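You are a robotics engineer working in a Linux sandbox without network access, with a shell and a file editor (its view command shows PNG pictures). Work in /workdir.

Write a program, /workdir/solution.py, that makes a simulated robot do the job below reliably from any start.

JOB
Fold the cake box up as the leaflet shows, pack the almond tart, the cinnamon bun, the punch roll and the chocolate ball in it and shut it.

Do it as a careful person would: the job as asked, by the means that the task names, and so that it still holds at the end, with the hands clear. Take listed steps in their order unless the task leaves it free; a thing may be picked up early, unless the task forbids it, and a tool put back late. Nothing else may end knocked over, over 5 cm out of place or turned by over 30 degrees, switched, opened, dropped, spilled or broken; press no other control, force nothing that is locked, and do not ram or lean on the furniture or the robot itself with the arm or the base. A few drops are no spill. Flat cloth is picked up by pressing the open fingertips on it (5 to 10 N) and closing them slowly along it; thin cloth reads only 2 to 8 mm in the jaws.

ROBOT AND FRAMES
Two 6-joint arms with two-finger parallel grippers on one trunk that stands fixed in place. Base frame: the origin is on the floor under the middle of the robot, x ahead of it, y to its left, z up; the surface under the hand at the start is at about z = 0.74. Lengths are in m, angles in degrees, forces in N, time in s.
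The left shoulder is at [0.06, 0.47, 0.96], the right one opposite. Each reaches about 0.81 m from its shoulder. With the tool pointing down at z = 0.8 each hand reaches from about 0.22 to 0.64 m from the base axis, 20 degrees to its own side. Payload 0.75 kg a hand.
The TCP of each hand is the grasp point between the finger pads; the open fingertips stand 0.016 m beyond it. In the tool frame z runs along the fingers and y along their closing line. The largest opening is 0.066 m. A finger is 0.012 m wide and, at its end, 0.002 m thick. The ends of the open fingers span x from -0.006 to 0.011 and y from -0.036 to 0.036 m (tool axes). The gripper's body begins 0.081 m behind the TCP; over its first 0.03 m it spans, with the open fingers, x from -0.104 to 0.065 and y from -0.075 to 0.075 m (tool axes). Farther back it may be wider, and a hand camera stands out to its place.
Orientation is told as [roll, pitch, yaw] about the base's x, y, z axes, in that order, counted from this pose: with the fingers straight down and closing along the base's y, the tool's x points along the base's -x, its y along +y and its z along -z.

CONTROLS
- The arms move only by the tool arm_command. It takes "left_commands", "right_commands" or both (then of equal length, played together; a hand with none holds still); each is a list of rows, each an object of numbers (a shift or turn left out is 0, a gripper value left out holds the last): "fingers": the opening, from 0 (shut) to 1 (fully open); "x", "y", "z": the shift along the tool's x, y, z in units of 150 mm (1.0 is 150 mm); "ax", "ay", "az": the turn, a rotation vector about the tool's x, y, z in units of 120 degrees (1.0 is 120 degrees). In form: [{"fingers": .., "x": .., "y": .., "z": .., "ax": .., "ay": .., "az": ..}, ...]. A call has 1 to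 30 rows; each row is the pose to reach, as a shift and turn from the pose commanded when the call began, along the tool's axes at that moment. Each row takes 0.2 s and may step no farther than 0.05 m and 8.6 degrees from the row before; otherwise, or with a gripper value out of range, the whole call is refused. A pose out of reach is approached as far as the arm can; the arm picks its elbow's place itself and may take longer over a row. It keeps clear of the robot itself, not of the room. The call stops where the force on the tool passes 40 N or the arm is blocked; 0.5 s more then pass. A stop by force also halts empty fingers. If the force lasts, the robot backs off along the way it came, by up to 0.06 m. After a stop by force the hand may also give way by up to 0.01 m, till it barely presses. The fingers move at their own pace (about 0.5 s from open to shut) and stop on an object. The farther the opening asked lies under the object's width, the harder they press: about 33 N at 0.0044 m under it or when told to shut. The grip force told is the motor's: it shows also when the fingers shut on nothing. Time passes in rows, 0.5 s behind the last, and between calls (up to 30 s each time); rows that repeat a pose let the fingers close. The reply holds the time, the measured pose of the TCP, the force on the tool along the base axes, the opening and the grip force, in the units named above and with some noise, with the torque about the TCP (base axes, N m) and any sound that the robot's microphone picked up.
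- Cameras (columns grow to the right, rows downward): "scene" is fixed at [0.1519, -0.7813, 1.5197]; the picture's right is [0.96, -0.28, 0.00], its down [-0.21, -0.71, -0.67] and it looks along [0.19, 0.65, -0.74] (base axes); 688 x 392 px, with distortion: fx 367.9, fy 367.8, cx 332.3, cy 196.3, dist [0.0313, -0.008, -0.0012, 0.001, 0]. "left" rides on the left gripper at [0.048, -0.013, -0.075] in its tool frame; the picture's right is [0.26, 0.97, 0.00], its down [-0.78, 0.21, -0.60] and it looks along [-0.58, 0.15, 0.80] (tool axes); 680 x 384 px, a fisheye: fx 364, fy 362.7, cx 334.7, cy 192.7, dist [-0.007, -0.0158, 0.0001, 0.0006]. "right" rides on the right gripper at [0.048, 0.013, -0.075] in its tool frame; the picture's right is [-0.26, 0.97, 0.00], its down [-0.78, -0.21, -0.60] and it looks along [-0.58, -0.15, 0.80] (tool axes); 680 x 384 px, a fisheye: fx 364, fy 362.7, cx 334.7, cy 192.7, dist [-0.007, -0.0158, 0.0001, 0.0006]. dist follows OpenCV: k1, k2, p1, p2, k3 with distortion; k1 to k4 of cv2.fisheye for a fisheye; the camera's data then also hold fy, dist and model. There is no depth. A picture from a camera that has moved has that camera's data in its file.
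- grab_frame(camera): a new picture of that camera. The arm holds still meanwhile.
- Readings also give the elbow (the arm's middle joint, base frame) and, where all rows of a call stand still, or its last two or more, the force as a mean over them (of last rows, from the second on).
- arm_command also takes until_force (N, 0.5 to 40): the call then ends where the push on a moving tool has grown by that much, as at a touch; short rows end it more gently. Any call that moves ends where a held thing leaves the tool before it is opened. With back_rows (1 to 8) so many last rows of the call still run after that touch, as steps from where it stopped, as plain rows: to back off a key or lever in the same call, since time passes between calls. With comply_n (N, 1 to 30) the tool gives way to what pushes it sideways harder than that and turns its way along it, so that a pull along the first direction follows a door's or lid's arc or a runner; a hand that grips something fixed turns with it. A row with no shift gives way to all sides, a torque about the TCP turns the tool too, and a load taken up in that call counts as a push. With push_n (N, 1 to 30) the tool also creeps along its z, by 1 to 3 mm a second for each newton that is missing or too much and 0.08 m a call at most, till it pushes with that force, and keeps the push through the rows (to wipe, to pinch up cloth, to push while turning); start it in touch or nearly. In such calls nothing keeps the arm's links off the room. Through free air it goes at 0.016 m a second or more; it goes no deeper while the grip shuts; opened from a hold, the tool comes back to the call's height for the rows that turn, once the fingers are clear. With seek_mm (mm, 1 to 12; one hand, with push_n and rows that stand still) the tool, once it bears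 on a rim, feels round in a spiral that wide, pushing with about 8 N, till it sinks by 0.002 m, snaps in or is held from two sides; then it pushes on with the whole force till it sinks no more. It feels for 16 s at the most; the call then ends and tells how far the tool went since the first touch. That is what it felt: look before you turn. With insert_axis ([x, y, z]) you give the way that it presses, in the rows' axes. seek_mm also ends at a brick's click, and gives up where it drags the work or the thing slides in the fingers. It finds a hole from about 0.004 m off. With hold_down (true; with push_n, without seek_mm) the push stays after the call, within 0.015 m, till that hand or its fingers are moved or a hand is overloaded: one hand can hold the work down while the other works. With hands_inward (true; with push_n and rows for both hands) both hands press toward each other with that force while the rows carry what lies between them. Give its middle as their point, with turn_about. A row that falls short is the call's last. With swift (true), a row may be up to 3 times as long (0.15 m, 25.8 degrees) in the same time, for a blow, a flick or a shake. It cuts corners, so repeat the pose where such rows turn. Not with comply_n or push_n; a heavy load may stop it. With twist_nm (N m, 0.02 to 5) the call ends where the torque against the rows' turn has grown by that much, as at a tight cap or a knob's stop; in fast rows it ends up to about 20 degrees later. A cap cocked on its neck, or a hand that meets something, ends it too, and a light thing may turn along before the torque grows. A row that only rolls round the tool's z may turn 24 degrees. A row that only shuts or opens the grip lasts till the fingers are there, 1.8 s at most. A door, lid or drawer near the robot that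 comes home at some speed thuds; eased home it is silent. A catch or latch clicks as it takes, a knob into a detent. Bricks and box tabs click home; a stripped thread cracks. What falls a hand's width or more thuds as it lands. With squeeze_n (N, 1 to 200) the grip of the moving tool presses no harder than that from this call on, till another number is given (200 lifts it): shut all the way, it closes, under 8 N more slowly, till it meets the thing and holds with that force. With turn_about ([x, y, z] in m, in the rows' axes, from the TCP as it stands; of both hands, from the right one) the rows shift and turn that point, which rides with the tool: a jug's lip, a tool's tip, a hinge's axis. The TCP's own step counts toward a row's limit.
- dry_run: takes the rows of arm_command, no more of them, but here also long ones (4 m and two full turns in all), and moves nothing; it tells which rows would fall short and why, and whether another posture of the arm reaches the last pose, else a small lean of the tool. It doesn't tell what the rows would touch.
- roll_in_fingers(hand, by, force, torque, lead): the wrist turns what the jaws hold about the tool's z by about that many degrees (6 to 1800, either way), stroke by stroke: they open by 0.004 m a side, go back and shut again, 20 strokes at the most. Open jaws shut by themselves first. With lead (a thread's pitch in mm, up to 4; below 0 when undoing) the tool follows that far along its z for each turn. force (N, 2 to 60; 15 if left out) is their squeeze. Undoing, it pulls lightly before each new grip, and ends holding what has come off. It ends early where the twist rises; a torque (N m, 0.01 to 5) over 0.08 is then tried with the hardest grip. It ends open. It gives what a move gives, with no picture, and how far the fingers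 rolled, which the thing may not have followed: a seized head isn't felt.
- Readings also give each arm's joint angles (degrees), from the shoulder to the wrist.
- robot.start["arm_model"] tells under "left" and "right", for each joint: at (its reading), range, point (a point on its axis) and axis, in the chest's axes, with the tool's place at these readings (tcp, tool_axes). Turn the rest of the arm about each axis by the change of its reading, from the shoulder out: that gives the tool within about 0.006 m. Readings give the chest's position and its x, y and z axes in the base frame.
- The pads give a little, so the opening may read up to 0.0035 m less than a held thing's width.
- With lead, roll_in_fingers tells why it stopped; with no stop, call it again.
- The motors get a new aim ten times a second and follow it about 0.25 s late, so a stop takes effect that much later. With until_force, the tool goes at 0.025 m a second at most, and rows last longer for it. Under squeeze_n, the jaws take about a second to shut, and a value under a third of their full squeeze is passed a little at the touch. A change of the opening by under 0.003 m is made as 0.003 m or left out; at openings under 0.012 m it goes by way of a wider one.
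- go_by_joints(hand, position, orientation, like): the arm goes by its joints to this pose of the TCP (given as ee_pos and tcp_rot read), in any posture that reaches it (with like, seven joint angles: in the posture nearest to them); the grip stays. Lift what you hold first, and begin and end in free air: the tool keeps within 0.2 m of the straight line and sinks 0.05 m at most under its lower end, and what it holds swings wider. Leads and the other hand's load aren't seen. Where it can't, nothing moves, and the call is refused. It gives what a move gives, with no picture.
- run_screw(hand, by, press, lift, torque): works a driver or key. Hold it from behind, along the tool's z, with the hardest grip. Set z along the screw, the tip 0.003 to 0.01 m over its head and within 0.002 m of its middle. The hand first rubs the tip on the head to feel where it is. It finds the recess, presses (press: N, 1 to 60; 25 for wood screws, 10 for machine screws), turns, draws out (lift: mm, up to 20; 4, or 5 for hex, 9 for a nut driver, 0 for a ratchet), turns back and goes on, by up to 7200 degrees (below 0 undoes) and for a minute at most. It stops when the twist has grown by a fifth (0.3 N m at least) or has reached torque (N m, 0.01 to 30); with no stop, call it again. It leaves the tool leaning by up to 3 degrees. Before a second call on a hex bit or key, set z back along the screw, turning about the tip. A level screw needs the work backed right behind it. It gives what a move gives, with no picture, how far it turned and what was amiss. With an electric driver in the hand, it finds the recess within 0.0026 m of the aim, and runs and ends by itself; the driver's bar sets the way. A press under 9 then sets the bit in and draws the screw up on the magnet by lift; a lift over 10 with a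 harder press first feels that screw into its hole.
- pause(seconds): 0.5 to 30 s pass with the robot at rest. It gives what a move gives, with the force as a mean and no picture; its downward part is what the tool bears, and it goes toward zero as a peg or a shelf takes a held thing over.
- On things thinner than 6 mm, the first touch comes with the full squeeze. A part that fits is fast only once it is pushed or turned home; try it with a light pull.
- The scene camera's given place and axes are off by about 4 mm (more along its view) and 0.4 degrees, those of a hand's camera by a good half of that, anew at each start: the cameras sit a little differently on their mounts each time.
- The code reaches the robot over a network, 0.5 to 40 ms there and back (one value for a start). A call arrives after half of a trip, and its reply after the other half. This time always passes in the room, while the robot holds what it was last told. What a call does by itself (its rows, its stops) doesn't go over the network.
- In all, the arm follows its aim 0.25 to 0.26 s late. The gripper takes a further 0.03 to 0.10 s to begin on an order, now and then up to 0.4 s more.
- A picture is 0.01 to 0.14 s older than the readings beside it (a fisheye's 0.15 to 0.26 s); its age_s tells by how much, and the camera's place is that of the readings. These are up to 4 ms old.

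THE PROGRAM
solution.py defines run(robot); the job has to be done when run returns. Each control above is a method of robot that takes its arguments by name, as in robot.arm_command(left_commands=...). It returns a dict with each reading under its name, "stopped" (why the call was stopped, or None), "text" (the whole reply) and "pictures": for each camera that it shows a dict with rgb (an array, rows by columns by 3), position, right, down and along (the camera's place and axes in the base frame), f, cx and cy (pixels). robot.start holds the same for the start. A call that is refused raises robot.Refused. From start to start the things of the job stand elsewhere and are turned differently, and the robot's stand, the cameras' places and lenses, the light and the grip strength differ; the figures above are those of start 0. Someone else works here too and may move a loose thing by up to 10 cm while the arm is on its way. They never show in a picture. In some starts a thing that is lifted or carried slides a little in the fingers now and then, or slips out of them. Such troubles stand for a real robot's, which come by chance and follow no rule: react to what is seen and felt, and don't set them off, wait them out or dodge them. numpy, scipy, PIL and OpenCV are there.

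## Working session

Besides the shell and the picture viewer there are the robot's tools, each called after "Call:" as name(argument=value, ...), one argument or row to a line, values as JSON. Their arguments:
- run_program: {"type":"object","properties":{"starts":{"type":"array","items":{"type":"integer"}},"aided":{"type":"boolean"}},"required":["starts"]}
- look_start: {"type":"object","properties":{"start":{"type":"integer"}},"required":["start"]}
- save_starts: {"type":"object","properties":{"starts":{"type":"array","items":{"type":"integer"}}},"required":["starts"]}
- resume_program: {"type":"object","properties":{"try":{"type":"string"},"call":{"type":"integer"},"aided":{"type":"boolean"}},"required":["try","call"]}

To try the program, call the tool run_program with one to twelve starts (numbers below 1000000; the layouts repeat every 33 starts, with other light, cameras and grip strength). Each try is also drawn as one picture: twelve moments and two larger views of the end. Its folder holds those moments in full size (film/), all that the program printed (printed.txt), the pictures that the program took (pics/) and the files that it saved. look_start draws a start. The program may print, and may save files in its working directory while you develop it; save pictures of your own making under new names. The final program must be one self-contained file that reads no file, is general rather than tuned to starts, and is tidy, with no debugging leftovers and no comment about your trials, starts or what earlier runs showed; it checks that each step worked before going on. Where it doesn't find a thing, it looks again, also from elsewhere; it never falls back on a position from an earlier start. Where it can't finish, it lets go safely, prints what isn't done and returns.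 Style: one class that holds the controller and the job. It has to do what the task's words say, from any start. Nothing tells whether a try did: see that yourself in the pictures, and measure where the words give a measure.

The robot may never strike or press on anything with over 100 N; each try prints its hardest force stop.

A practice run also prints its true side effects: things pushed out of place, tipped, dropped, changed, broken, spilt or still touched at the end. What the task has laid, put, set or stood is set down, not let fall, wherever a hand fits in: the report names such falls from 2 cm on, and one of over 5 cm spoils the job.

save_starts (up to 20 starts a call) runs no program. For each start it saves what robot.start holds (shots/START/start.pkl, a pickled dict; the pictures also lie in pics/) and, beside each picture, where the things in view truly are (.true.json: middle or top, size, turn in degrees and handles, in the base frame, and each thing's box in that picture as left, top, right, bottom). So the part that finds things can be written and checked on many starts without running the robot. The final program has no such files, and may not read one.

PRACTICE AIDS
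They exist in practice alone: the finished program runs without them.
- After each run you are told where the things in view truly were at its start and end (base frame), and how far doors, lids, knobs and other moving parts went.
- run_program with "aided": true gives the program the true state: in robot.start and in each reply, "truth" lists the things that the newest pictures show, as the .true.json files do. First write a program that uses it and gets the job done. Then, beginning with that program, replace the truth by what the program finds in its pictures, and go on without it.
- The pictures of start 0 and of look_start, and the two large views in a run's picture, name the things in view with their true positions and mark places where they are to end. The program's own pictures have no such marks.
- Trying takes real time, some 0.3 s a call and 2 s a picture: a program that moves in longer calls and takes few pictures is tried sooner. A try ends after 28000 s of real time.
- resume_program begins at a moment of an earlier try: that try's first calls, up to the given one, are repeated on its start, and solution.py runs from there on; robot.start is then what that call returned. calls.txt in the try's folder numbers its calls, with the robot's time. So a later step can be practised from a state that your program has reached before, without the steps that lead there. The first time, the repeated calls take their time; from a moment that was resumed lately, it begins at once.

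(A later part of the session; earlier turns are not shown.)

View /workdir/ends2.jpg

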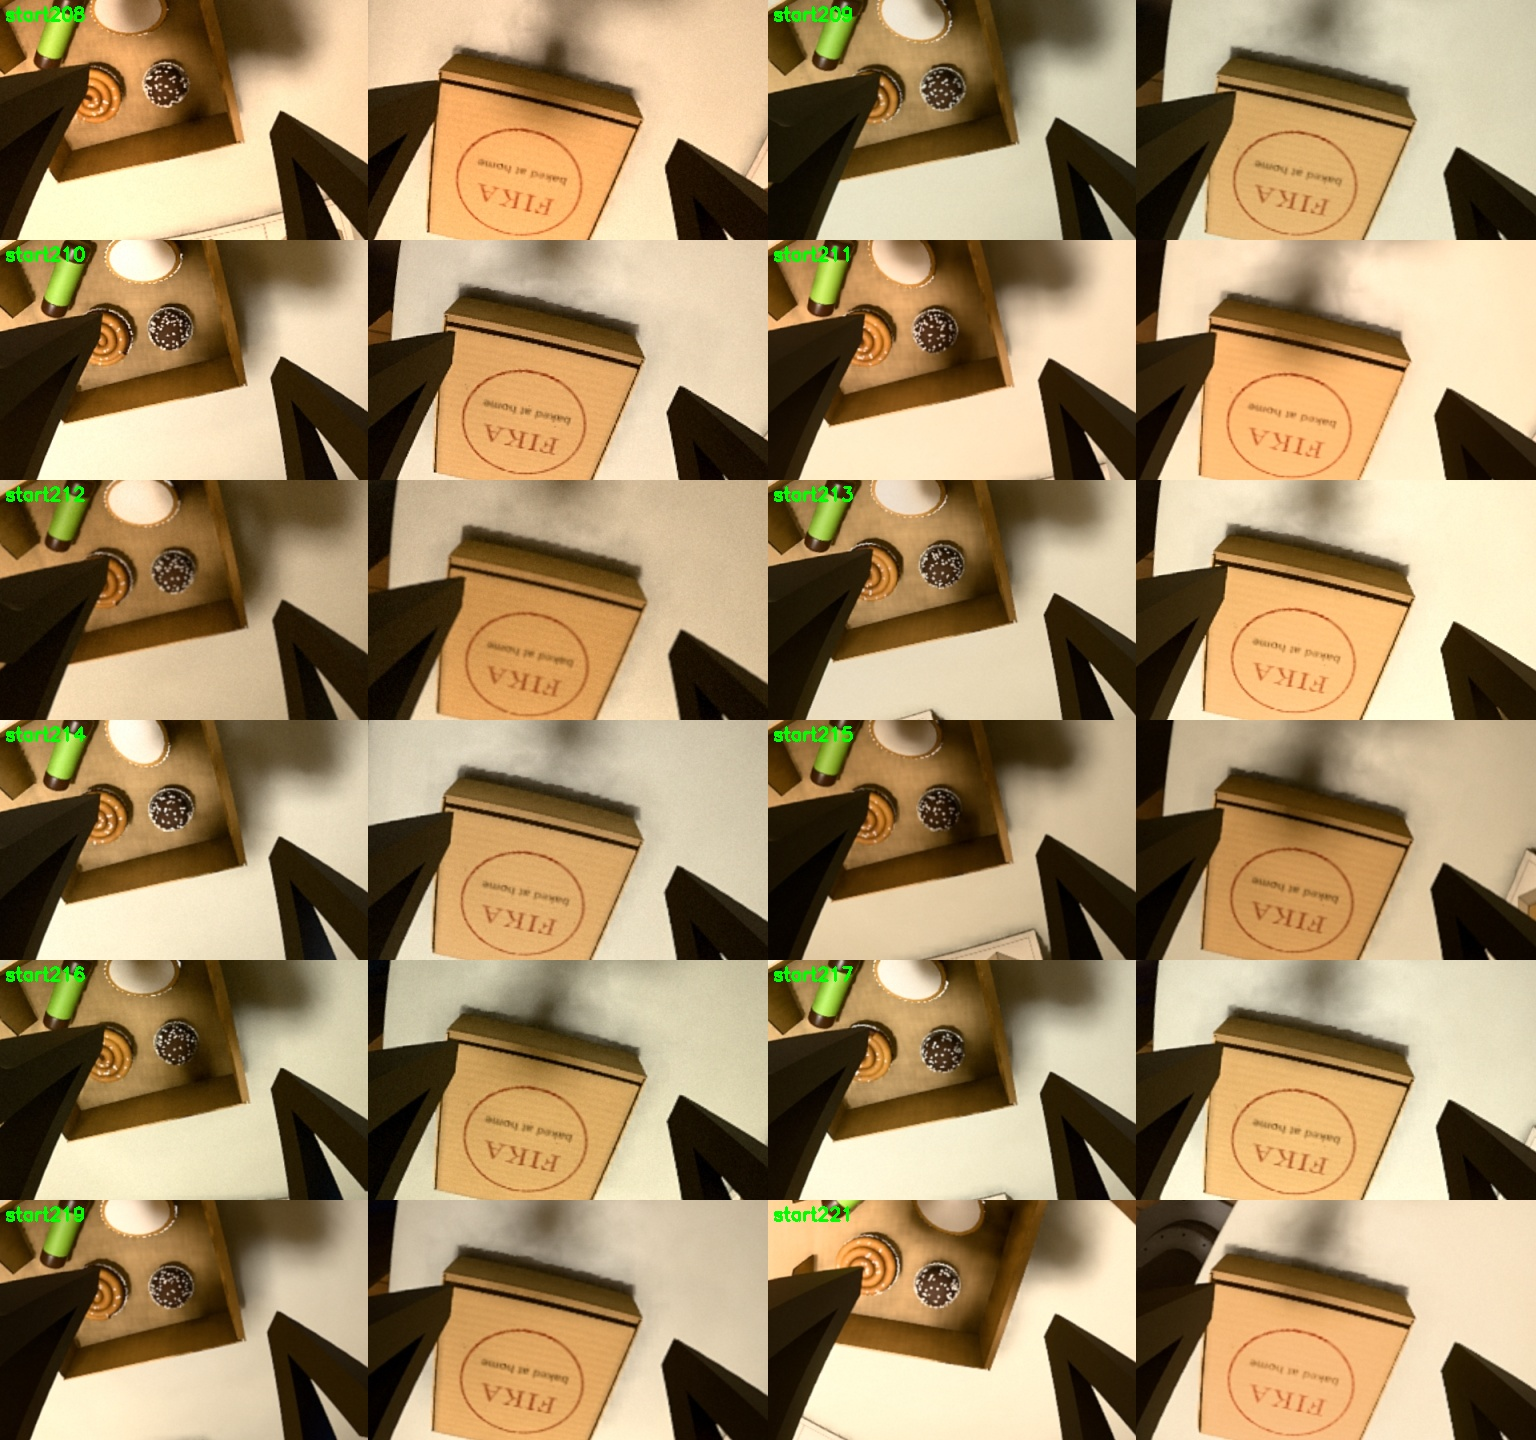

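Call:
run_program(
  starts=[200,218,220,222,223,224,225,226,227,228,229,230],
)

```text
start 200: the program ran to its end; ended at 1681 s after 1265 calls; force stops 0; side effects: none; picture: runs/105_start200/film.png
truly, at the start (base frame, m): cake box middle [0.383, -0.293, 0.741], turned 131.0 degrees; almond tart middle [0.511, -0.059, 0.752], turned -165.0 degrees; cake box inside top [0.383, -0.293, 0.742], turned 131.0 degrees; cinnamon bun middle [0.345, 0.038, 0.753], turned -76.0 degrees; punch roll middle [0.334, -0.075, 0.752], turned 93.0 degrees; chocolate ball middle [0.645, -0.131, 0.756], turned -16.0 degrees; cake box leaflet middle [0.525, -0.481, 0.873], turned -136.0 degrees; cake box left side middle [0.456, -0.375, 0.741], turned to -0.0 degrees (shut 90.0, open 0.0); cake box left back ear middle [0.371, -0.449, 0.741], turned to 0.0 degrees (shut 90.0, open 0.0); cake box back wall middle [0.298, -0.367, 0.741], turned to -0.0 degrees (shut 90.0, open 0.0); cake box left front ear middle [0.541, -0.3, 0.741], turned to -0.0 degrees (shut 90.0, open 0.0); cake box front wall middle [0.469, -0.218, 0.741], turned to -0.0 degrees (shut 90.0, open 0.0); cake box right side middle [0.311, -0.21, 0.741], turned to -0.0 degrees (shut 90.0, open 0.0); cake box right back ear middle [0.227, -0.284, 0.741], turned to 0.0 degrees (shut 90.0, open 0.0); cake box left lid wing middle [0.279, -0.518, 0.741], turned to 0.0 degrees (shut 90.0, open 0.0); cake box wall top middle [0.49, -0.2, 0.741], turned to -0.0 degrees (shut 90.0, open 0.0)
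truly, at the end (base frame, m): cake box middle [0.394, 0.026, 0.741], turned 153.0 degrees; cake box inside top [0.394, 0.025, 0.742], turned 153.0 degrees; cake box leaflet middle [0.525, -0.481, 0.873], turned -136.0 degrees; cake box wall top middle [0.433, 0.102, 0.793], turned to 86.7 degrees (shut 90.0, open 0.0); cake box front wall middle [0.434, 0.104, 0.767], turned to 89.5 degrees (shut 90.0, open 0.0); cake box lid flap middle [0.43, 0.096, 0.773], turned to 88.0 degrees (shut 90.0, open 0.0); cake box inner wall middle [0.432, 0.099, 0.768], turned to 92.5 degrees (shut 90.0, open 0.0); cake box right lid wing middle [0.323, 0.06, 0.773], turned to 93.4 degrees (shut 90.0, open 0.0); cake box right side middle [0.32, 0.064, 0.767], turned to 89.1 degrees (shut 90.0, open 0.0)
truly, parts that move: cake box left side turns from 90 (shut) to 0 (open) degrees: -0 at the start, -0 to 154.8 on the way, 90.8 at the end; cake box left back ear turns from 90 (shut) to 0 (open) degrees: 0 at the start, -30.6 to 172 on the way, 89.7 at the end; cake box back wall turns from 90 (shut) to 0 (open) degrees: -0 at the start, -3.2 to 90.5 on the way, 87.7 at the end; cake box left front ear turns from 90 (shut) to 0 (open) degrees: -0 at the start, -30.3 to 150.5 on the way, 89.6 at the end; cake box front wall turns from 90 (shut) to 0 (open) degrees: -0 at the start, -0.1 to 90.6 on the way, 89.5 at the end; cake box right side turns from 90 (shut) to 0 (open) degrees: -0 at the start, -0 to 155.8 on the way, 89.1 at the end; cake box right back ear turns from 90 (shut) to 0 (open) degrees: 0 at the start, -34.7 to 172 on the way, 89.5 at the end; cake box left lid wing turns from 90 (shut) to 0 (open) degrees: 0 at the start, 0 to 172 on the way, 92 at the end

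start 218: the program ran to its end; ended at 1746 s after 1267 calls; force stops 0; side effects: none; picture: runs/105_start218/film.png
truly, at the start (base frame, m): cake box middle [0.43, -0.219, 0.741], turned 167.0 degrees; almond tart middle [0.482, 0.017, 0.752], turned 172.0 degrees; cake box inside top [0.43, -0.22, 0.742], turned 167.0 degrees; cinnamon bun middle [0.424, 0.098, 0.753], turned 174.0 degrees; punch roll middle [0.332, 0.146, 0.752], turned 18.0 degrees; chocolate ball middle [0.518, 0.099, 0.756], turned 171.0 degrees; cake box back wall middle [0.405, -0.329, 0.741], turned to -0.0 degrees (shut 90.0, open 0.0); cake box right side middle [0.324, -0.194, 0.741], turned to -0.0 degrees (shut 90.0, open 0.0); cake box left side middle [0.537, -0.244, 0.741], turned to -0.0 degrees (shut 90.0, open 0.0); cake box right back ear middle [0.298, -0.303, 0.741], turned to 0.0 degrees (shut 90.0, open 0.0); cake box front wall middle [0.456, -0.108, 0.741], turned to -0.0 degrees (shut 90.0, open 0.0); cake box left back ear middle [0.511, -0.353, 0.741], turned to 0.0 degrees (shut 90.0, open 0.0); cake box wall top middle [0.463, -0.081, 0.741], turned to -0.0 degrees (shut 90.0, open 0.0); cake box right front ear middle [0.35, -0.083, 0.741], turned to -0.0 degrees (shut 90.0, open 0.0); cake box left front ear middle [0.563, -0.133, 0.741], turned to -0.0 degrees (shut 90.0, open 0.0); cake box inner wall middle [0.469, -0.054, 0.741], turned to -0.0 degrees (shut 90.0, open 0.0)
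truly, at the end (base frame, m): cake box inside top [0.353, 0.018, 0.742], turned -179.0 degrees; cake box wall top middle [0.352, 0.104, 0.793], turned to 84.6 degrees (shut 90.0, open 0.0); cake box front wall middle [0.352, 0.106, 0.767], turned to 89.5 degrees (shut 90.0, open 0.0); cake box lid flap middle [0.352, 0.097, 0.773], turned to 88.2 degrees (shut 90.0, open 0.0); cake box inner wall middle [0.352, 0.101, 0.768], turned to 94.6 degrees (shut 90.0, open 0.0); cake box back wall middle [0.354, -0.069, 0.767], turned to 87.7 degrees (shut 90.0, open 0.0)
truly, parts that move: cake box back wall turns from 90 (shut) to 0 (open) degrees: -0 at the start, -3.4 to 90.5 on the way, 87.7 at the end; cake box right side turns from 90 (shut) to 0 (open) degrees: -0 at the start, -0 to 155 on the way, 90.7 at the end; cake box left side turns from 90 (shut) to 0 (open) degrees: -0 at the start, -0 to 151.5 on the way, 90 at the end; cake box right back ear turns from 90 (shut) to 0 (open) degrees: 0 at the start, -31.9 to 172 on the way, 89.5 at the end; cake box front wall turns from 90 (shut) to 0 (open) degrees: -0 at the start, -0.2 to 90.5 on the way, 89.5 at the end; cake box left back ear turns from 90 (shut) to 0 (open) degrees: 0 at the start, -22.7 to 172 on the way, 89.5 at the end; cake box wall top turns from 90 (shut) to 0 (open) degrees: -0 at the start, -0 to 89.3 on the way, 84.6 at the end; cake box right front ear turns from 90 (shut) to 0 (open) degrees: -0 at the start, -31.5 to 160.9 on the way, 89.6 at the end

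start 220: the program ran to its end; ended at 1448 s after 1086 calls; force stops 0; side effects: none; picture: runs/105_start220/film.png
truly, at the start (base frame, m): cake box middle [0.339, -0.139, 0.741], turned 178.0 degrees; almond tart middle [0.408, 0.21, 0.752], turned 45.0 degrees; cake box inside top [0.339, -0.141, 0.742], turned 178.0 degrees; cinnamon bun middle [0.392, 0.115, 0.753], turned 1.0 degrees; punch roll middle [0.548, 0.107, 0.752], turned -37.0 degrees; chocolate ball middle [0.318, 0.177, 0.756], turned -91.0 degrees; cake box inner wall middle [0.345, 0.03, 0.741], turned to -0.0 degrees (shut 90.0, open 0.0); cake box right side middle [0.229, -0.136, 0.741], turned to -0.0 degrees (shut 90.0, open 0.0); cake box front wall middle [0.343, -0.026, 0.741], turned to -0.0 degrees (shut 90.0, open 0.0); cake box left side middle [0.448, -0.143, 0.741], turned to -0.0 degrees (shut 90.0, open 0.0); cake box back wall middle [0.335, -0.253, 0.741], turned to -0.0 degrees (shut 90.0, open 0.0); cake box wall top middle [0.344, 0.002, 0.741], turned to -0.0 degrees (shut 90.0, open 0.0); cake box right front ear middle [0.234, -0.022, 0.741], turned to -0.0 degrees (shut 90.0, open 0.0); cake box left front ear middle [0.452, -0.029, 0.741], turned to -0.0 degrees (shut 90.0, open 0.0); cake box right back ear middle [0.226, -0.248, 0.741], turned to 0.0 degrees (shut 90.0, open 0.0); cake box left back ear middle [0.444, -0.256, 0.741], turned to 0.0 degrees (shut 90.0, open 0.0)
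truly, at the end (base frame, m): cake box inside top [0.365, 0.024, 0.742], turned -180.0 degrees; cake box wall top middle [0.364, 0.11, 0.793], turned to 85.4 degrees (shut 90.0, open 0.0); cake box front wall middle [0.364, 0.112, 0.767], turned to 89.5 degrees (shut 90.0, open 0.0); cake box inner wall middle [0.364, 0.107, 0.768], turned to 93.8 degrees (shut 90.0, open 0.0); cake box lid flap middle [0.364, 0.104, 0.771], turned to 87.9 degrees (shut 90.0, open 0.0); cake box back wall middle [0.365, -0.063, 0.767], turned to 88.0 degrees (shut 90.0, open 0.0)
truly, parts that move: cake box inner wall turns from 90 (shut) to 0 (open) degrees: -0 at the start, -0.1 to 126.2 on the way, 93.8 at the end; cake box right side turns from 90 (shut) to 0 (open) degrees: -0 at the start, -0 to 152 on the way, 90.7 at the end; cake box front wall turns from 90 (shut) to 0 (open) degrees: -0 at the start, -0.7 to 91.1 on the way, 89.5 at the end; cake box left side turns from 90 (shut) to 0 (open) degrees: -0 at the start, -0 to 154.9 on the way, 89.2 at the end; cake box back wall turns from 90 (shut) to 0 (open) degrees: -0 at the start, -2.1 to 90.5 on the way, 88 at the end; cake box wall top turns from 90 (shut) to 0 (open) degrees: -0 at the start, -1.3 to 89.7 on the way, 85.4 at the end; cake box right front ear turns from 90 (shut) to 0 (open) degrees: -0 at the start, -23 to 158.6 on the way, 89.6 at the end; cake box left front ear turns from 90 (shut) to 0 (open) degrees: -0 at the start, -30.7 to 154.6 on the way, 89.6 at the end

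start 222: the program ran to its end; ended at 1631 s after 1230 calls; force stops 0; side effects: none; picture: runs/105_start222/film.png
truly, at the start (base frame, m): cake box middle [0.452, -0.161, 0.741], turned 175.0 degrees; almond tart middle [0.332, 0.276, 0.752], turned 85.0 degrees; cake box inside top [0.452, -0.162, 0.742], turned 175.0 degrees; cinnamon bun middle [0.475, 0.135, 0.753], turned 3.0 degrees; punch roll middle [0.357, 0.163, 0.752], turned 149.0 degrees; chocolate ball middle [0.412, 0.229, 0.756], turned 78.0 degrees; cake box right front ear middle [0.354, -0.037, 0.741], turned to -0.0 degrees (shut 90.0, open 0.0); cake box right side middle [0.343, -0.151, 0.741], turned to -0.0 degrees (shut 90.0, open 0.0); cake box front wall middle [0.462, -0.048, 0.741], turned to -0.0 degrees (shut 90.0, open 0.0); cake box wall top middle [0.465, -0.02, 0.741], turned to -0.0 degrees (shut 90.0, open 0.0); cake box inner wall middle [0.467, 0.008, 0.741], turned to -0.0 degrees (shut 90.0, open 0.0); cake box right back ear middle [0.333, -0.263, 0.741], turned to 0.0 degrees (shut 90.0, open 0.0); cake box back wall middle [0.442, -0.273, 0.741], turned to -0.0 degrees (shut 90.0, open 0.0); cake box left front ear middle [0.571, -0.057, 0.741], turned to -0.0 degrees (shut 90.0, open 0.0); cake box left side middle [0.561, -0.171, 0.741], turned to -0.0 degrees (shut 90.0, open 0.0); cake box left back ear middle [0.551, -0.283, 0.741], turned to 0.0 degrees (shut 90.0, open 0.0)
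truly, at the end (base frame, m): cake box middle [0.36, 0.011, 0.741], turned -180.0 degrees; cake box inside top [0.36, 0.01, 0.742], turned -180.0 degrees; cake box wall top middle [0.36, 0.096, 0.793], turned to 84.7 degrees (shut 90.0, open 0.0); cake box front wall middle [0.36, 0.099, 0.767], turned to 89.5 degrees (shut 90.0, open 0.0); cake box lid flap middle [0.36, 0.09, 0.773], turned to 88.0 degrees (shut 90.0, open 0.0); cake box inner wall middle [0.36, 0.094, 0.768], turned to 94.5 degrees (shut 90.0, open 0.0); cake box back wall middle [0.36, -0.077, 0.767], turned to 87.7 degrees (shut 90.0, open 0.0)
truly, parts that move: cake box right front ear turns from 90 (shut) to 0 (open) degrees: -0 at the start, -48.6 to 156.6 on the way, 89.6 at the end; cake box right side turns from 90 (shut) to 0 (open) degrees: -0 at the start, -0 to 159.9 on the way, 90.2 at the end; cake box front wall turns from 90 (shut) to 0 (open) degrees: -0 at the start, -0.7 to 90.5 on the way, 89.5 at the end; cake box wall top turns from 90 (shut) to 0 (open) degrees: -0 at the start, -2.6 to 89.6 on the way, 84.7 at the end; cake box inner wall turns from 90 (shut) to 0 (open) degrees: -0 at the start, -0 to 127.8 on the way, 94.5 at the end; cake box right back ear turns from 90 (shut) to 0 (open) degrees: 0 at the start, -49.1 to 172 on the way, 89.5 at the end; cake box back wall turns from 90 (shut) to 0 (open) degrees: -0 at the start, -2.7 to 90.5 on the way, 87.7 at the end; cake box left front ear turns from 90 (shut) to 0 (open) degrees: -0 at the start, -29.3 to 154.4 on the way, 89.6 at the end

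start 223: the program ran to its end; ended at 1524 s after 1131 calls; force stops 0; side effects: none; picture: runs/105_start223/film.png
truly, at the start (base frame, m): cake box middle [0.382, -0.135, 0.741], turned -169.0 degrees; almond tart middle [0.302, 0.163, 0.752], turned -117.0 degrees; cake box inside top [0.382, -0.136, 0.742], turned -169.0 degrees; cinnamon bun middle [0.551, 0.305, 0.753], turned -130.0 degrees; punch roll middle [0.598, 0.084, 0.752], turned -87.0 degrees; chocolate ball middle [0.475, 0.269, 0.756], turned -83.0 degrees; cake box right side middle [0.275, -0.156, 0.741], turned to -0.0 degrees (shut 90.0, open 0.0); cake box front wall middle [0.36, -0.024, 0.741], turned to -0.0 degrees (shut 90.0, open 0.0); cake box right front ear middle [0.253, -0.044, 0.741], turned to -0.0 degrees (shut 90.0, open 0.0); cake box wall top middle [0.355, 0.004, 0.741], turned to -0.0 degrees (shut 90.0, open 0.0); cake box inner wall middle [0.35, 0.031, 0.741], turned to -0.0 degrees (shut 90.0, open 0.0); cake box back wall middle [0.404, -0.246, 0.741], turned to -0.0 degrees (shut 90.0, open 0.0); cake box left side middle [0.49, -0.114, 0.741], turned to -0.0 degrees (shut 90.0, open 0.0); cake box right back ear middle [0.297, -0.266, 0.741], turned to 0.0 degrees (shut 90.0, open 0.0); cake box left front ear middle [0.468, -0.002, 0.741], turned to -0.0 degrees (shut 90.0, open 0.0); cake box left back ear middle [0.511, -0.224, 0.741], turned to 0.0 degrees (shut 90.0, open 0.0)
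truly, at the end (base frame, m): cake box inside top [0.353, 0.017, 0.742], turned -180.0 degrees; cake box wall top middle [0.353, 0.103, 0.793], turned to 85.8 degrees (shut 90.0, open 0.0); cake box front wall middle [0.353, 0.105, 0.767], turned to 89.5 degrees (shut 90.0, open 0.0); cake box lid flap middle [0.353, 0.097, 0.773], turned to 88.1 degrees (shut 90.0, open 0.0); cake box inner wall middle [0.353, 0.1, 0.768], turned to 93.4 degrees (shut 90.0, open 0.0); cake box back wall middle [0.354, -0.07, 0.767], turned to 87.7 degrees (shut 90.0, open 0.0)
truly, parts that move: cake box right side turns from 90 (shut) to 0 (open) degrees: -0 at the start, -0 to 154.7 on the way, 90.2 at the end; cake box front wall turns from 90 (shut) to 0 (open) degrees: -0 at the start, -0.1 to 90.5 on the way, 89.5 at the end; cake box right front ear turns from 90 (shut) to 0 (open) degrees: -0 at the start, -29.1 to 159.1 on the way, 89.6 at the end; cake box wall top turns from 90 (shut) to 0 (open) degrees: -0 at the start, -2.6 to 89.8 on the way, 85.8 at the end; cake box inner wall turns from 90 (shut) to 0 (open) degrees: -0 at the start, -0.1 to 127 on the way, 93.4 at the end; cake box back wall turns from 90 (shut) to 0 (open) degrees: -0 at the start, -3 to 90.5 on the way, 87.7 at the end; cake box left side turns from 90 (shut) to 0 (open) degrees: -0 at the start, -0 to 154.9 on the way, 89.6 at the end; cake box right back ear turns from 90 (shut) to 0 (open) degrees: 0 at the start, -29.4 to 172 on the way, 89.5 at the end

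start 224: the program ran to its end; ended at 1400 s after 1026 calls; force stops 0; side effects: none; picture: runs/105_start224/film.png
truly, at the start (base frame, m): cake box middle [0.455, -0.099, 0.741], turned -179.0 degrees; almond tart middle [0.335, 0.232, 0.752], turned 108.0 degrees; cake box inside top [0.455, -0.1, 0.742], turned -179.0 degrees; cinnamon bun middle [0.503, 0.174, 0.753], turned 52.0 degrees; punch roll middle [0.437, 0.248, 0.752], turned -168.0 degrees; chocolate ball middle [0.527, 0.103, 0.757], turned -4.0 degrees; cake box right side middle [0.346, -0.101, 0.741], turned to -0.0 degrees (shut 90.0, open 0.0); cake box right front ear middle [0.344, 0.013, 0.741], turned to -0.0 degrees (shut 90.0, open 0.0); cake box right back ear middle [0.348, -0.213, 0.741], turned to 0.0 degrees (shut 90.0, open 0.0); cake box front wall middle [0.453, 0.015, 0.741], turned to -0.0 degrees (shut 90.0, open 0.0); cake box back wall middle [0.458, -0.212, 0.741], turned to 0.0 degrees (shut 90.0, open 0.0); cake box wall top middle [0.452, 0.043, 0.741], turned to -0.0 degrees (shut 90.0, open 0.0); cake box inner wall middle [0.452, 0.071, 0.741], turned to -0.0 degrees (shut 90.0, open 0.0); cake box left side middle [0.565, -0.096, 0.741], turned to 0.0 degrees (shut 90.0, open 0.0); cake box right lid wing middle [0.359, -0.327, 0.741], turned to 0.0 degrees (shut 90.0, open 0.0); cake box left front ear middle [0.562, 0.018, 0.741], turned to 0.0 degrees (shut 90.0, open 0.0)
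truly, at the end (base frame, m): cake box inside top [0.361, 0.01, 0.742], turned -179.0 degrees; cake box wall top middle [0.36, 0.096, 0.793], turned to 84.4 degrees (shut 90.0, open 0.0); cake box front wall middle [0.36, 0.098, 0.767], turned to 89.5 degrees (shut 90.0, open 0.0); cake box lid flap middle [0.36, 0.09, 0.773], turned to 88.0 degrees (shut 90.0, open 0.0); cake box inner wall middle [0.36, 0.093, 0.768], turned to 94.8 degrees (shut 90.0, open 0.0); cake box back wall middle [0.362, -0.077, 0.767], turned to 87.7 degrees (shut 90.0, open 0.0)
truly, parts that move: cake box right side turns from 90 (shut) to 0 (open) degrees: -0 at the start, -0 to 146.7 on the way, 90.2 at the end; cake box right front ear turns from 90 (shut) to 0 (open) degrees: -0 at the start, -8.5 to 155.9 on the way, 89.6 at the end; cake box right back ear turns from 90 (shut) to 0 (open) degrees: 0 at the start, -8.7 to 172 on the way, 89.5 at the end; cake box front wall turns from 90 (shut) to 0 (open) degrees: -0 at the start, -0.1 to 91.3 on the way, 89.5 at the end; cake box back wall turns from 90 (shut) to 0 (open) degrees: 0 at the start, -2.1 to 90.5 on the way, 87.7 at the end; cake box wall top turns from 90 (shut) to 0 (open) degrees: -0 at the start, -0.1 to 88.8 on the way, 84.4 at the end; cake box inner wall turns from 90 (shut) to 0 (open) degrees: -0 at the start, -0.1 to 127.7 on the way, 94.8 at the end; cake box left side turns from 90 (shut) to 0 (open) degrees: 0 at the start, 0 to 154.4 on the way, 89.1 at the end

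start 225: the program ran to its end; ended at 1490 s after 1113 calls; force stops 0; side effects: none; picture: runs/105_start225/film.png
truly, at the start (base frame, m): cake box middle [0.31, -0.11, 0.741], turned -177.0 degrees; almond tart middle [0.481, 0.09, 0.752], turned 113.0 degrees; cake box inside top [0.31, -0.111, 0.742], turned -177.0 degrees; cinnamon bun middle [0.551, 0.18, 0.753], turned -135.0 degrees; punch roll middle [0.388, 0.245, 0.752], turned -137.0 degrees; chocolate ball middle [0.575, -0.032, 0.756], turned 0.0 degrees; cake box left side middle [0.419, -0.105, 0.741], turned to -0.0 degrees (shut 90.0, open 0.0); cake box front wall middle [0.305, 0.003, 0.741], turned to -0.0 degrees (shut 90.0, open 0.0); cake box left front ear middle [0.414, 0.009, 0.741], turned to -0.0 degrees (shut 90.0, open 0.0); cake box wall top middle [0.304, 0.032, 0.741], turned to -0.0 degrees (shut 90.0, open 0.0); cake box back wall middle [0.315, -0.223, 0.741], turned to -0.0 degrees (shut 90.0, open 0.0); cake box right side middle [0.2, -0.115, 0.741], turned to -0.0 degrees (shut 90.0, open 0.0); cake box inner wall middle [0.302, 0.06, 0.741], turned to -0.0 degrees (shut 90.0, open 0.0); cake box left back ear middle [0.424, -0.217, 0.741], turned to 0.0 degrees (shut 90.0, open 0.0); cake box right front ear middle [0.196, -0.001, 0.741], turned to -0.0 degrees (shut 90.0, open 0.0); cake box right back ear middle [0.206, -0.227, 0.741], turned to 0.0 degrees (shut 90.0, open 0.0)
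truly, at the end (base frame, m): cake box inside top [0.359, 0.017, 0.742], turned -179.0 degrees; cake box wall top middle [0.358, 0.104, 0.793], turned to 84.3 degrees (shut 90.0, open 0.0); cake box front wall middle [0.358, 0.106, 0.767], turned to 89.5 degrees (shut 90.0, open 0.0); cake box lid flap middle [0.358, 0.097, 0.775], turned to 88.6 degrees (shut 90.0, open 0.0); cake box back wall middle [0.36, -0.069, 0.767], turned to 87.6 degrees (shut 90.0, open 0.0)
truly, parts that move: cake box left side turns from 90 (shut) to 0 (open) degrees: -0 at the start, -0 to 150.9 on the way, 89.1 at the end; cake box front wall turns from 90 (shut) to 0 (open) degrees: -0 at the start, -0.1 to 93.4 on the way, 89.5 at the end; cake box left front ear turns from 90 (shut) to 0 (open) degrees: -0 at the start, -21.1 to 160.5 on the way, 89.6 at the end; cake box wall top turns from 90 (shut) to 0 (open) degrees: -0 at the start, -5.9 to 88.8 on the way, 84.3 at the end; cake box back wall turns from 90 (shut) to 0 (open) degrees: -0 at the start, -2.3 to 90.5 on the way, 87.6 at the end; cake box right side turns from 90 (shut) to 0 (open) degrees: -0 at the start, -0 to 152.5 on the way, 90.6 at the end; cake box inner wall turns from 90 (shut) to 0 (open) degrees: -0 at the start, -0 to 133.6 on the way, 94.9 at the end; cake box left back ear turns from 90 (shut) to 0 (open) degrees: 0 at the start, -21.5 to 172 on the way, 89.5 at the end

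start 226: the program ran to its end; ended at 1481 s after 1110 calls; force stops 0; side effects: none; picture: runs/105_start226/film.png
truly, at the start (base frame, m): cake box middle [0.349, -0.249, 0.741], turned 167.0 degrees; almond tart middle [0.412, 0.036, 0.752], turned 81.0 degrees; cake box inside top [0.349, -0.25, 0.742], turned 167.0 degrees; cinnamon bun middle [0.583, 0.078, 0.753], turned -101.0 degrees; punch roll middle [0.266, 0.167, 0.752], turned 53.0 degrees; chocolate ball middle [0.298, 0.084, 0.756], turned -142.0 degrees; cake box left side middle [0.456, -0.273, 0.741], turned to -0.0 degrees (shut 90.0, open 0.0); cake box left back ear middle [0.431, -0.382, 0.741], turned to 0.0 degrees (shut 90.0, open 0.0); cake box left front ear middle [0.481, -0.162, 0.741], turned to -0.0 degrees (shut 90.0, open 0.0); cake box back wall middle [0.324, -0.359, 0.741], turned to -0.0 degrees (shut 90.0, open 0.0); cake box front wall middle [0.374, -0.138, 0.741], turned to -0.0 degrees (shut 90.0, open 0.0); cake box wall top middle [0.38, -0.111, 0.741], turned to -0.0 degrees (shut 90.0, open 0.0); cake box leaflet middle [0.719, -0.202, 0.873], turned -78.0 degrees; cake box inner wall middle [0.386, -0.083, 0.741], turned to -0.0 degrees (shut 90.0, open 0.0); cake box right side middle [0.242, -0.225, 0.741], turned to -0.0 degrees (shut 90.0, open 0.0); cake box left lid wing middle [0.397, -0.492, 0.741], turned to 0.0 degrees (shut 90.0, open 0.0)
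truly, at the end (base frame, m): cake box inside top [0.361, 0.017, 0.742], turned -179.0 degrees; cake box wall top middle [0.36, 0.103, 0.793], turned to 84.7 degrees (shut 90.0, open 0.0); cake box right front ear middle [0.305, 0.103, 0.767], turned to 89.6 degrees (shut 90.0, open 0.0); cake box front wall middle [0.36, 0.106, 0.767], turned to 89.5 degrees (shut 90.0, open 0.0); cake box lid flap middle [0.36, 0.097, 0.773], turned to 88.0 degrees (shut 90.0, open 0.0); cake box inner wall middle [0.36, 0.1, 0.768], turned to 94.5 degrees (shut 90.0, open 0.0); cake box right back ear middle [0.306, -0.067, 0.767], turned to 89.5 degrees (shut 90.0, open 0.0); cake box back wall middle [0.362, -0.07, 0.767], turned to 87.7 degrees (shut 90.0, open 0.0)
truly, parts that move: cake box left side turns from 90 (shut) to 0 (open) degrees: -0 at the start, -0 to 154.3 on the way, 89.1 at the end; cake box left back ear turns from 90 (shut) to 0 (open) degrees: 0 at the start, -28.7 to 172 on the way, 89.5 at the end; cake box left front ear turns from 90 (shut) to 0 (open) degrees: -0 at the start, -28.5 to 158.8 on the way, 89.6 at the end; cake box back wall turns from 90 (shut) to 0 (open) degrees: -0 at the start, -3.1 to 90.5 on the way, 87.7 at the end; cake box front wall turns from 90 (shut) to 0 (open) degrees: -0 at the start, -0.1 to 90.7 on the way, 89.5 at the end; cake box wall top turns from 90 (shut) to 0 (open) degrees: -0 at the start, -2.8 to 88.4 on the way, 84.7 at the end; cake box inner wall turns from 90 (shut) to 0 (open) degrees: -0 at the start, -0 to 126.5 on the way, 94.5 at the end; cake box right side turns from 90 (shut) to 0 (open) degrees: -0 at the start, -0 to 154.4 on the way, 89.2 at the end

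start 227: the program ran to its end; ended at 1478 s after 1099 calls; force stops 1, the hardest at 44 N; side effects: none; picture: runs/105_start227/film.png
truly, at the start (base frame, m): cake box middle [0.393, -0.247, 0.741], turned -138.0 degrees; almond tart middle [0.36, 0.287, 0.752], turned 19.0 degrees; cake box inside top [0.394, -0.247, 0.742], turned -138.0 degrees; cinnamon bun middle [0.499, 0.107, 0.753], turned -168.0 degrees; punch roll middle [0.389, 0.066, 0.752], turned 123.0 degrees; chocolate ball middle [0.328, 0.191, 0.756], turned -5.0 degrees; cake box front wall middle [0.317, -0.162, 0.741], turned to -0.0 degrees (shut 90.0, open 0.0); cake box wall top middle [0.298, -0.141, 0.741], turned to -0.0 degrees (shut 90.0, open 0.0); cake box inner wall middle [0.28, -0.12, 0.741], turned to -0.0 degrees (shut 90.0, open 0.0); cake box left front ear middle [0.398, -0.089, 0.741], turned to -0.0 degrees (shut 90.0, open 0.0); cake box right front ear middle [0.236, -0.235, 0.741], turned to -0.0 degrees (shut 90.0, open 0.0); cake box left side middle [0.475, -0.173, 0.741], turned to -0.0 degrees (shut 90.0, open 0.0); cake box right side middle [0.312, -0.32, 0.741], turned to -0.0 degrees (shut 90.0, open 0.0); cake box back wall middle [0.469, -0.331, 0.741], turned to -0.0 degrees (shut 90.0, open 0.0); cake box left back ear middle [0.55, -0.257, 0.741], turned to 0.0 degrees (shut 90.0, open 0.0); cake box right back ear middle [0.387, -0.403, 0.741], turned to 0.0 degrees (shut 90.0, open 0.0)
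truly, at the end (base frame, m): cake box inside top [0.363, 0.018, 0.742], turned -180.0 degrees; cake box wall top middle [0.363, 0.104, 0.793], turned to 85.4 degrees (shut 90.0, open 0.0); cake box front wall middle [0.363, 0.106, 0.767], turned to 89.5 degrees (shut 90.0, open 0.0); cake box lid flap middle [0.363, 0.098, 0.773], turned to 88.0 degrees (shut 90.0, open 0.0); cake box inner wall middle [0.363, 0.101, 0.768], turned to 93.8 degrees (shut 90.0, open 0.0); cake box back wall middle [0.363, -0.069, 0.767], turned to 87.7 degrees (shut 90.0, open 0.0)
truly, parts that move: cake box front wall turns from 90 (shut) to 0 (open) degrees: -0 at the start, -0.2 to 90.5 on the way, 89.5 at the end; cake box wall top turns from 90 (shut) to 0 (open) degrees: -0 at the start, -0.1 to 89.3 on the way, 85.4 at the end; cake box inner wall turns from 90 (shut) to 0 (open) degrees: -0 at the start, -0 to 124.8 on the way, 93.8 at the end; cake box left front ear turns from 90 (shut) to 0 (open) degrees: -0 at the start, -27.7 to 153 on the way, 89.6 at the end; cake box right front ear turns from 90 (shut) to 0 (open) degrees: -0 at the start, -28.9 to 159.3 on the way, 89.6 at the end; cake box left side turns from 90 (shut) to 0 (open) degrees: -0 at the start, -0 to 154.1 on the way, 90.3 at the end; cake box right side turns from 90 (shut) to 0 (open) degrees: -0 at the start, -0 to 154.6 on the way, 89.8 at the end; cake box back wall turns from 90 (shut) to 0 (open) degrees: -0 at the start, -2.4 to 90.5 on the way, 87.7 at the end

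start 228: the program ran to its end; ended at 177 s after 160 calls; force stops 0; side effects: none; picture: runs/105_start228/film.png
truly, at the start (base frame, m): cake box middle [0.333, -0.13, 0.741], turned 138.0 degrees; almond tart middle [0.466, -0.026, 0.754], turned -95.0 degrees; cake box inside top [0.332, -0.131, 0.742], turned 138.0 degrees; cinnamon bun middle [0.573, -0.009, 0.753], turned -43.0 degrees; punch roll middle [0.678, 0.13, 0.752], turned 117.0 degrees; chocolate ball middle [0.542, 0.1, 0.756], turned -70.0 degrees; cake box left side middle [0.414, -0.203, 0.741], turned to 0.0 degrees (shut 90.0, open 0.0); cake box left front ear middle [0.49, -0.118, 0.741], turned to 0.0 degrees (shut 90.0, open 0.0); cake box front wall middle [0.409, -0.046, 0.741], turned to -0.0 degrees (shut 90.0, open 0.0); cake box left back ear middle [0.339, -0.286, 0.741], turned to 0.0 degrees (shut 90.0, open 0.0); cake box back wall middle [0.257, -0.214, 0.741], turned to -0.0 degrees (shut 90.0, open 0.0); cake box leaflet middle [0.557, -0.321, 0.873], turned -135.0 degrees; cake box wall top middle [0.428, -0.025, 0.741], turned to 0.0 degrees (shut 90.0, open 0.0); cake box right side middle [0.252, -0.056, 0.741], turned to -0.0 degrees (shut 90.0, open 0.0); cake box inner wall middle [0.447, -0.004, 0.741], turned to 0.0 degrees (shut 90.0, open 0.0); cake box right front ear middle [0.328, 0.028, 0.741], turned to -0.0 degrees (shut 90.0, open 0.0)
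truly, at the end (base frame, m): cake box middle [0.333, -0.13, 0.741], turned 138.0 degrees; almond tart middle [0.466, -0.026, 0.754], turned -95.0 degrees; cake box inside top [0.332, -0.131, 0.742], turned 138.0 degrees; cinnamon bun middle [0.573, -0.009, 0.753], turned -43.0 degrees; punch roll middle [0.678, 0.135, 0.753], turned 143.0 degrees; chocolate ball middle [0.542, 0.1, 0.756], turned -70.0 degrees; cake box left lid wing middle [0.256, -0.365, 0.741], turned to 0.0 degrees (shut 90.0, open 0.0); cake box left back ear middle [0.339, -0.286, 0.741], turned to 0.0 degrees (shut 90.0, open 0.0); cake box lid middle [0.184, -0.295, 0.741], turned to 0.0 degrees (shut 90.0, open 0.0); cake box leaflet middle [0.557, -0.321, 0.873], turned -135.0 degrees; cake box lid flap middle [0.113, -0.373, 0.741], turned to 0.0 degrees (shut 90.0, open 0.0); cake box back wall middle [0.257, -0.214, 0.741], turned to -0.0 degrees (shut 90.0, open 0.0); cake box left side middle [0.414, -0.203, 0.741], turned to 0.0 degrees (shut 90.0, open 0.0); cake box right lid wing middle [0.106, -0.23, 0.741], turned to 0.0 degrees (shut 90.0, open 0.0); cake box right back ear middle [0.177, -0.14, 0.741], turned to 0.0 degrees (shut 90.0, open 0.0)
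truly, parts that move: cake box left side turns from 90 (shut) to 0 (open) degrees: 0 at the start, 0 to 0 on the way, 0 at the end; cake box left front ear turns from 90 (shut) to 0 (open) degrees: 0 at the start, 0 to 0 on the way, 0 at the end; cake box front wall turns from 90 (shut) to 0 (open) degrees: -0 at the start, -0 to -0 on the way, -0 at the end; cake box left back ear turns from 90 (shut) to 0 (open) degrees: 0 at the start, 0 to 0 on the way, 0 at the end; cake box back wall turns from 90 (shut) to 0 (open) degrees: -0 at the start, -0 to -0 on the way, -0 at the end; cake box wall top turns from 90 (shut) to 0 (open) degrees: 0 at the start, 0 to 0 on the way, 0 at the end; cake box right side turns from 90 (shut) to 0 (open) degrees: -0 at the start, -0 to -0 on the way, -0 at the end; cake box inner wall turns from 90 (shut) to 0 (open) degrees: 0 at the start, 0 to 0 on the way, 0 at the end
Stopped because there is no room for the punch roll within reach. Not done: make room, right side up, left side up, right front ear in, left front ear in, front edge off the table, front wall up and locked, back ears in, lid flap up, right lid wing up, left lid wing up, back wall up, pack the almond tart, pack the cinnamon bun, pack the punch roll, pack the chocolate ball, shut the lid

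start 229: the program ran to its end; ended at 1397 s after 1043 calls; force stops 0; side effects: none; picture: runs/105_start229/film.png
truly, at the start (base frame, m): cake box middle [0.424, -0.147, 0.741], turned -171.0 degrees; almond tart middle [0.264, 0.127, 0.752], turned -43.0 degrees; cake box inside top [0.424, -0.148, 0.742], turned -171.0 degrees; cinnamon bun middle [0.423, 0.373, 0.753], turned 133.0 degrees; punch roll middle [0.431, 0.156, 0.752], turned 131.0 degrees; chocolate ball middle [0.539, 0.236, 0.756], turned -109.0 degrees; cake box right front ear middle [0.299, -0.051, 0.741], turned to -0.0 degrees (shut 90.0, open 0.0); cake box wall top middle [0.403, -0.007, 0.741], turned to -0.0 degrees (shut 90.0, open 0.0); cake box front wall middle [0.407, -0.035, 0.741], turned to -0.0 degrees (shut 90.0, open 0.0); cake box inner wall middle [0.399, 0.02, 0.741], turned to -0.0 degrees (shut 90.0, open 0.0); cake box right side middle [0.315, -0.163, 0.741], turned to -0.0 degrees (shut 90.0, open 0.0); cake box left front ear middle [0.515, -0.018, 0.741], turned to -0.0 degrees (shut 90.0, open 0.0); cake box right back ear middle [0.332, -0.275, 0.741], turned to 0.0 degrees (shut 90.0, open 0.0); cake box left side middle [0.532, -0.131, 0.741], turned to -0.0 degrees (shut 90.0, open 0.0); cake box back wall middle [0.441, -0.259, 0.741], turned to -0.0 degrees (shut 90.0, open 0.0)
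truly, at the end (base frame, m): cake box inside top [0.359, 0.013, 0.742], turned -179.0 degrees; cake box wall top middle [0.357, 0.099, 0.793], turned to 85.3 degrees (shut 90.0, open 0.0); cake box front wall middle [0.357, 0.102, 0.767], turned to 89.5 degrees (shut 90.0, open 0.0); cake box inner wall middle [0.357, 0.096, 0.768], turned to 93.9 degrees (shut 90.0, open 0.0); cake box lid flap middle [0.357, 0.093, 0.77], turned to 87.4 degrees (shut 90.0, open 0.0); cake box back wall middle [0.361, -0.074, 0.767], turned to 87.7 degrees (shut 90.0, open 0.0)
truly, parts that move: cake box right front ear turns from 90 (shut) to 0 (open) degrees: -0 at the start, -48.3 to 157.9 on the way, 89.6 at the end; cake box wall top turns from 90 (shut) to 0 (open) degrees: -0 at the start, -0.6 to 88.6 on the way, 85.3 at the end; cake box front wall turns from 90 (shut) to 0 (open) degrees: -0 at the start, -0.1 to 90.5 on the way, 89.5 at the end; cake box inner wall turns from 90 (shut) to 0 (open) degrees: -0 at the start, -0.2 to 108.2 on the way, 93.9 at the end; cake box right side turns from 90 (shut) to 0 (open) degrees: -0 at the start, -0 to 159.7 on the way, 89.8 at the end; cake box left front ear turns from 90 (shut) to 0 (open) degrees: -0 at the start, -29.9 to 153.2 on the way, 89.6 at the end; cake box right back ear turns from 90 (shut) to 0 (open) degrees: 0 at the start, -48.9 to 172 on the way, 89.5 at the end; cake box left side turns from 90 (shut) to 0 (open) degrees: -0 at the start, -0 to 154.6 on the way, 89.6 at the end

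start 230: the program ran to its end; ended at 1485 s after 1071 calls; force stops 0; side effects: none; picture: runs/105_start230/film.png
truly, at the start (base frame, m): cake box middle [0.39, -0.216, 0.741], turned -164.0 degrees; almond tart middle [0.358, 0.042, 0.752], turned 168.0 degrees; cake box inside top [0.39, -0.217, 0.742], turned -164.0 degrees; cinnamon bun middle [0.464, 0.049, 0.753], turned -25.0 degrees; punch roll middle [0.397, 0.278, 0.752], turned -37.0 degrees; chocolate ball middle [0.435, 0.127, 0.756], turned 173.0 degrees; cake box front wall middle [0.359, -0.107, 0.741], turned to 0.0 degrees (shut 90.0, open 0.0); cake box right side middle [0.285, -0.246, 0.741], turned to -0.0 degrees (shut 90.0, open 0.0); cake box wall top middle [0.351, -0.08, 0.741], turned to 0.0 degrees (shut 90.0, open 0.0); cake box left side middle [0.495, -0.186, 0.741], turned to -0.0 degrees (shut 90.0, open 0.0); cake box right front ear middle [0.254, -0.136, 0.741], turned to 0.0 degrees (shut 90.0, open 0.0); cake box inner wall middle [0.343, -0.053, 0.741], turned to 0.0 degrees (shut 90.0, open 0.0); cake box back wall middle [0.421, -0.325, 0.741], turned to -0.0 degrees (shut 90.0, open 0.0); cake box left front ear middle [0.464, -0.076, 0.741], turned to -0.0 degrees (shut 90.0, open 0.0); cake box right back ear middle [0.316, -0.354, 0.741], turned to 0.0 degrees (shut 90.0, open 0.0); cake box left back ear middle [0.526, -0.294, 0.741], turned to 0.0 degrees (shut 90.0, open 0.0)
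truly, at the end (base frame, m): cake box inside top [0.35, 0.019, 0.742], turned -178.0 degrees; cake box wall top middle [0.347, 0.105, 0.793], turned to 85.3 degrees (shut 90.0, open 0.0); cake box front wall middle [0.347, 0.108, 0.767], turned to 89.5 degrees (shut 90.0, open 0.0); cake box lid flap middle [0.347, 0.099, 0.774], turned to 88.4 degrees (shut 90.0, open 0.0); cake box back wall middle [0.353, -0.068, 0.767], turned to 87.6 degrees (shut 90.0, open 0.0)
truly, parts that move: cake box front wall turns from 90 (shut) to 0 (open) degrees: 0 at the start, -0.1 to 90.9 on the way, 89.5 at the end; cake box right side turns from 90 (shut) to 0 (open) degrees: -0 at the start, -0 to 153.1 on the way, 90.6 at the end; cake box wall top turns from 90 (shut) to 0 (open) degrees: 0 at the start, -0.2 to 90.6 on the way, 85.3 at the end; cake box left side turns from 90 (shut) to 0 (open) degrees: -0 at the start, -0 to 154.8 on the way, 89.4 at the end; cake box right front ear turns from 90 (shut) to 0 (open) degrees: 0 at the start, -26.5 to 157.9 on the way, 89.6 at the end; cake box inner wall turns from 90 (shut) to 0 (open) degrees: 0 at the start, 0 to 126.9 on the way, 93.9 at the end; cake box back wall turns from 90 (shut) to 0 (open) degrees: -0 at the start, -2.3 to 90.5 on the way, 87.6 at the end; cake box left front ear turns from 90 (shut) to 0 (open) degrees: -0 at the start, -30.3 to 158.3 on the way, 89.6 at the end
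```

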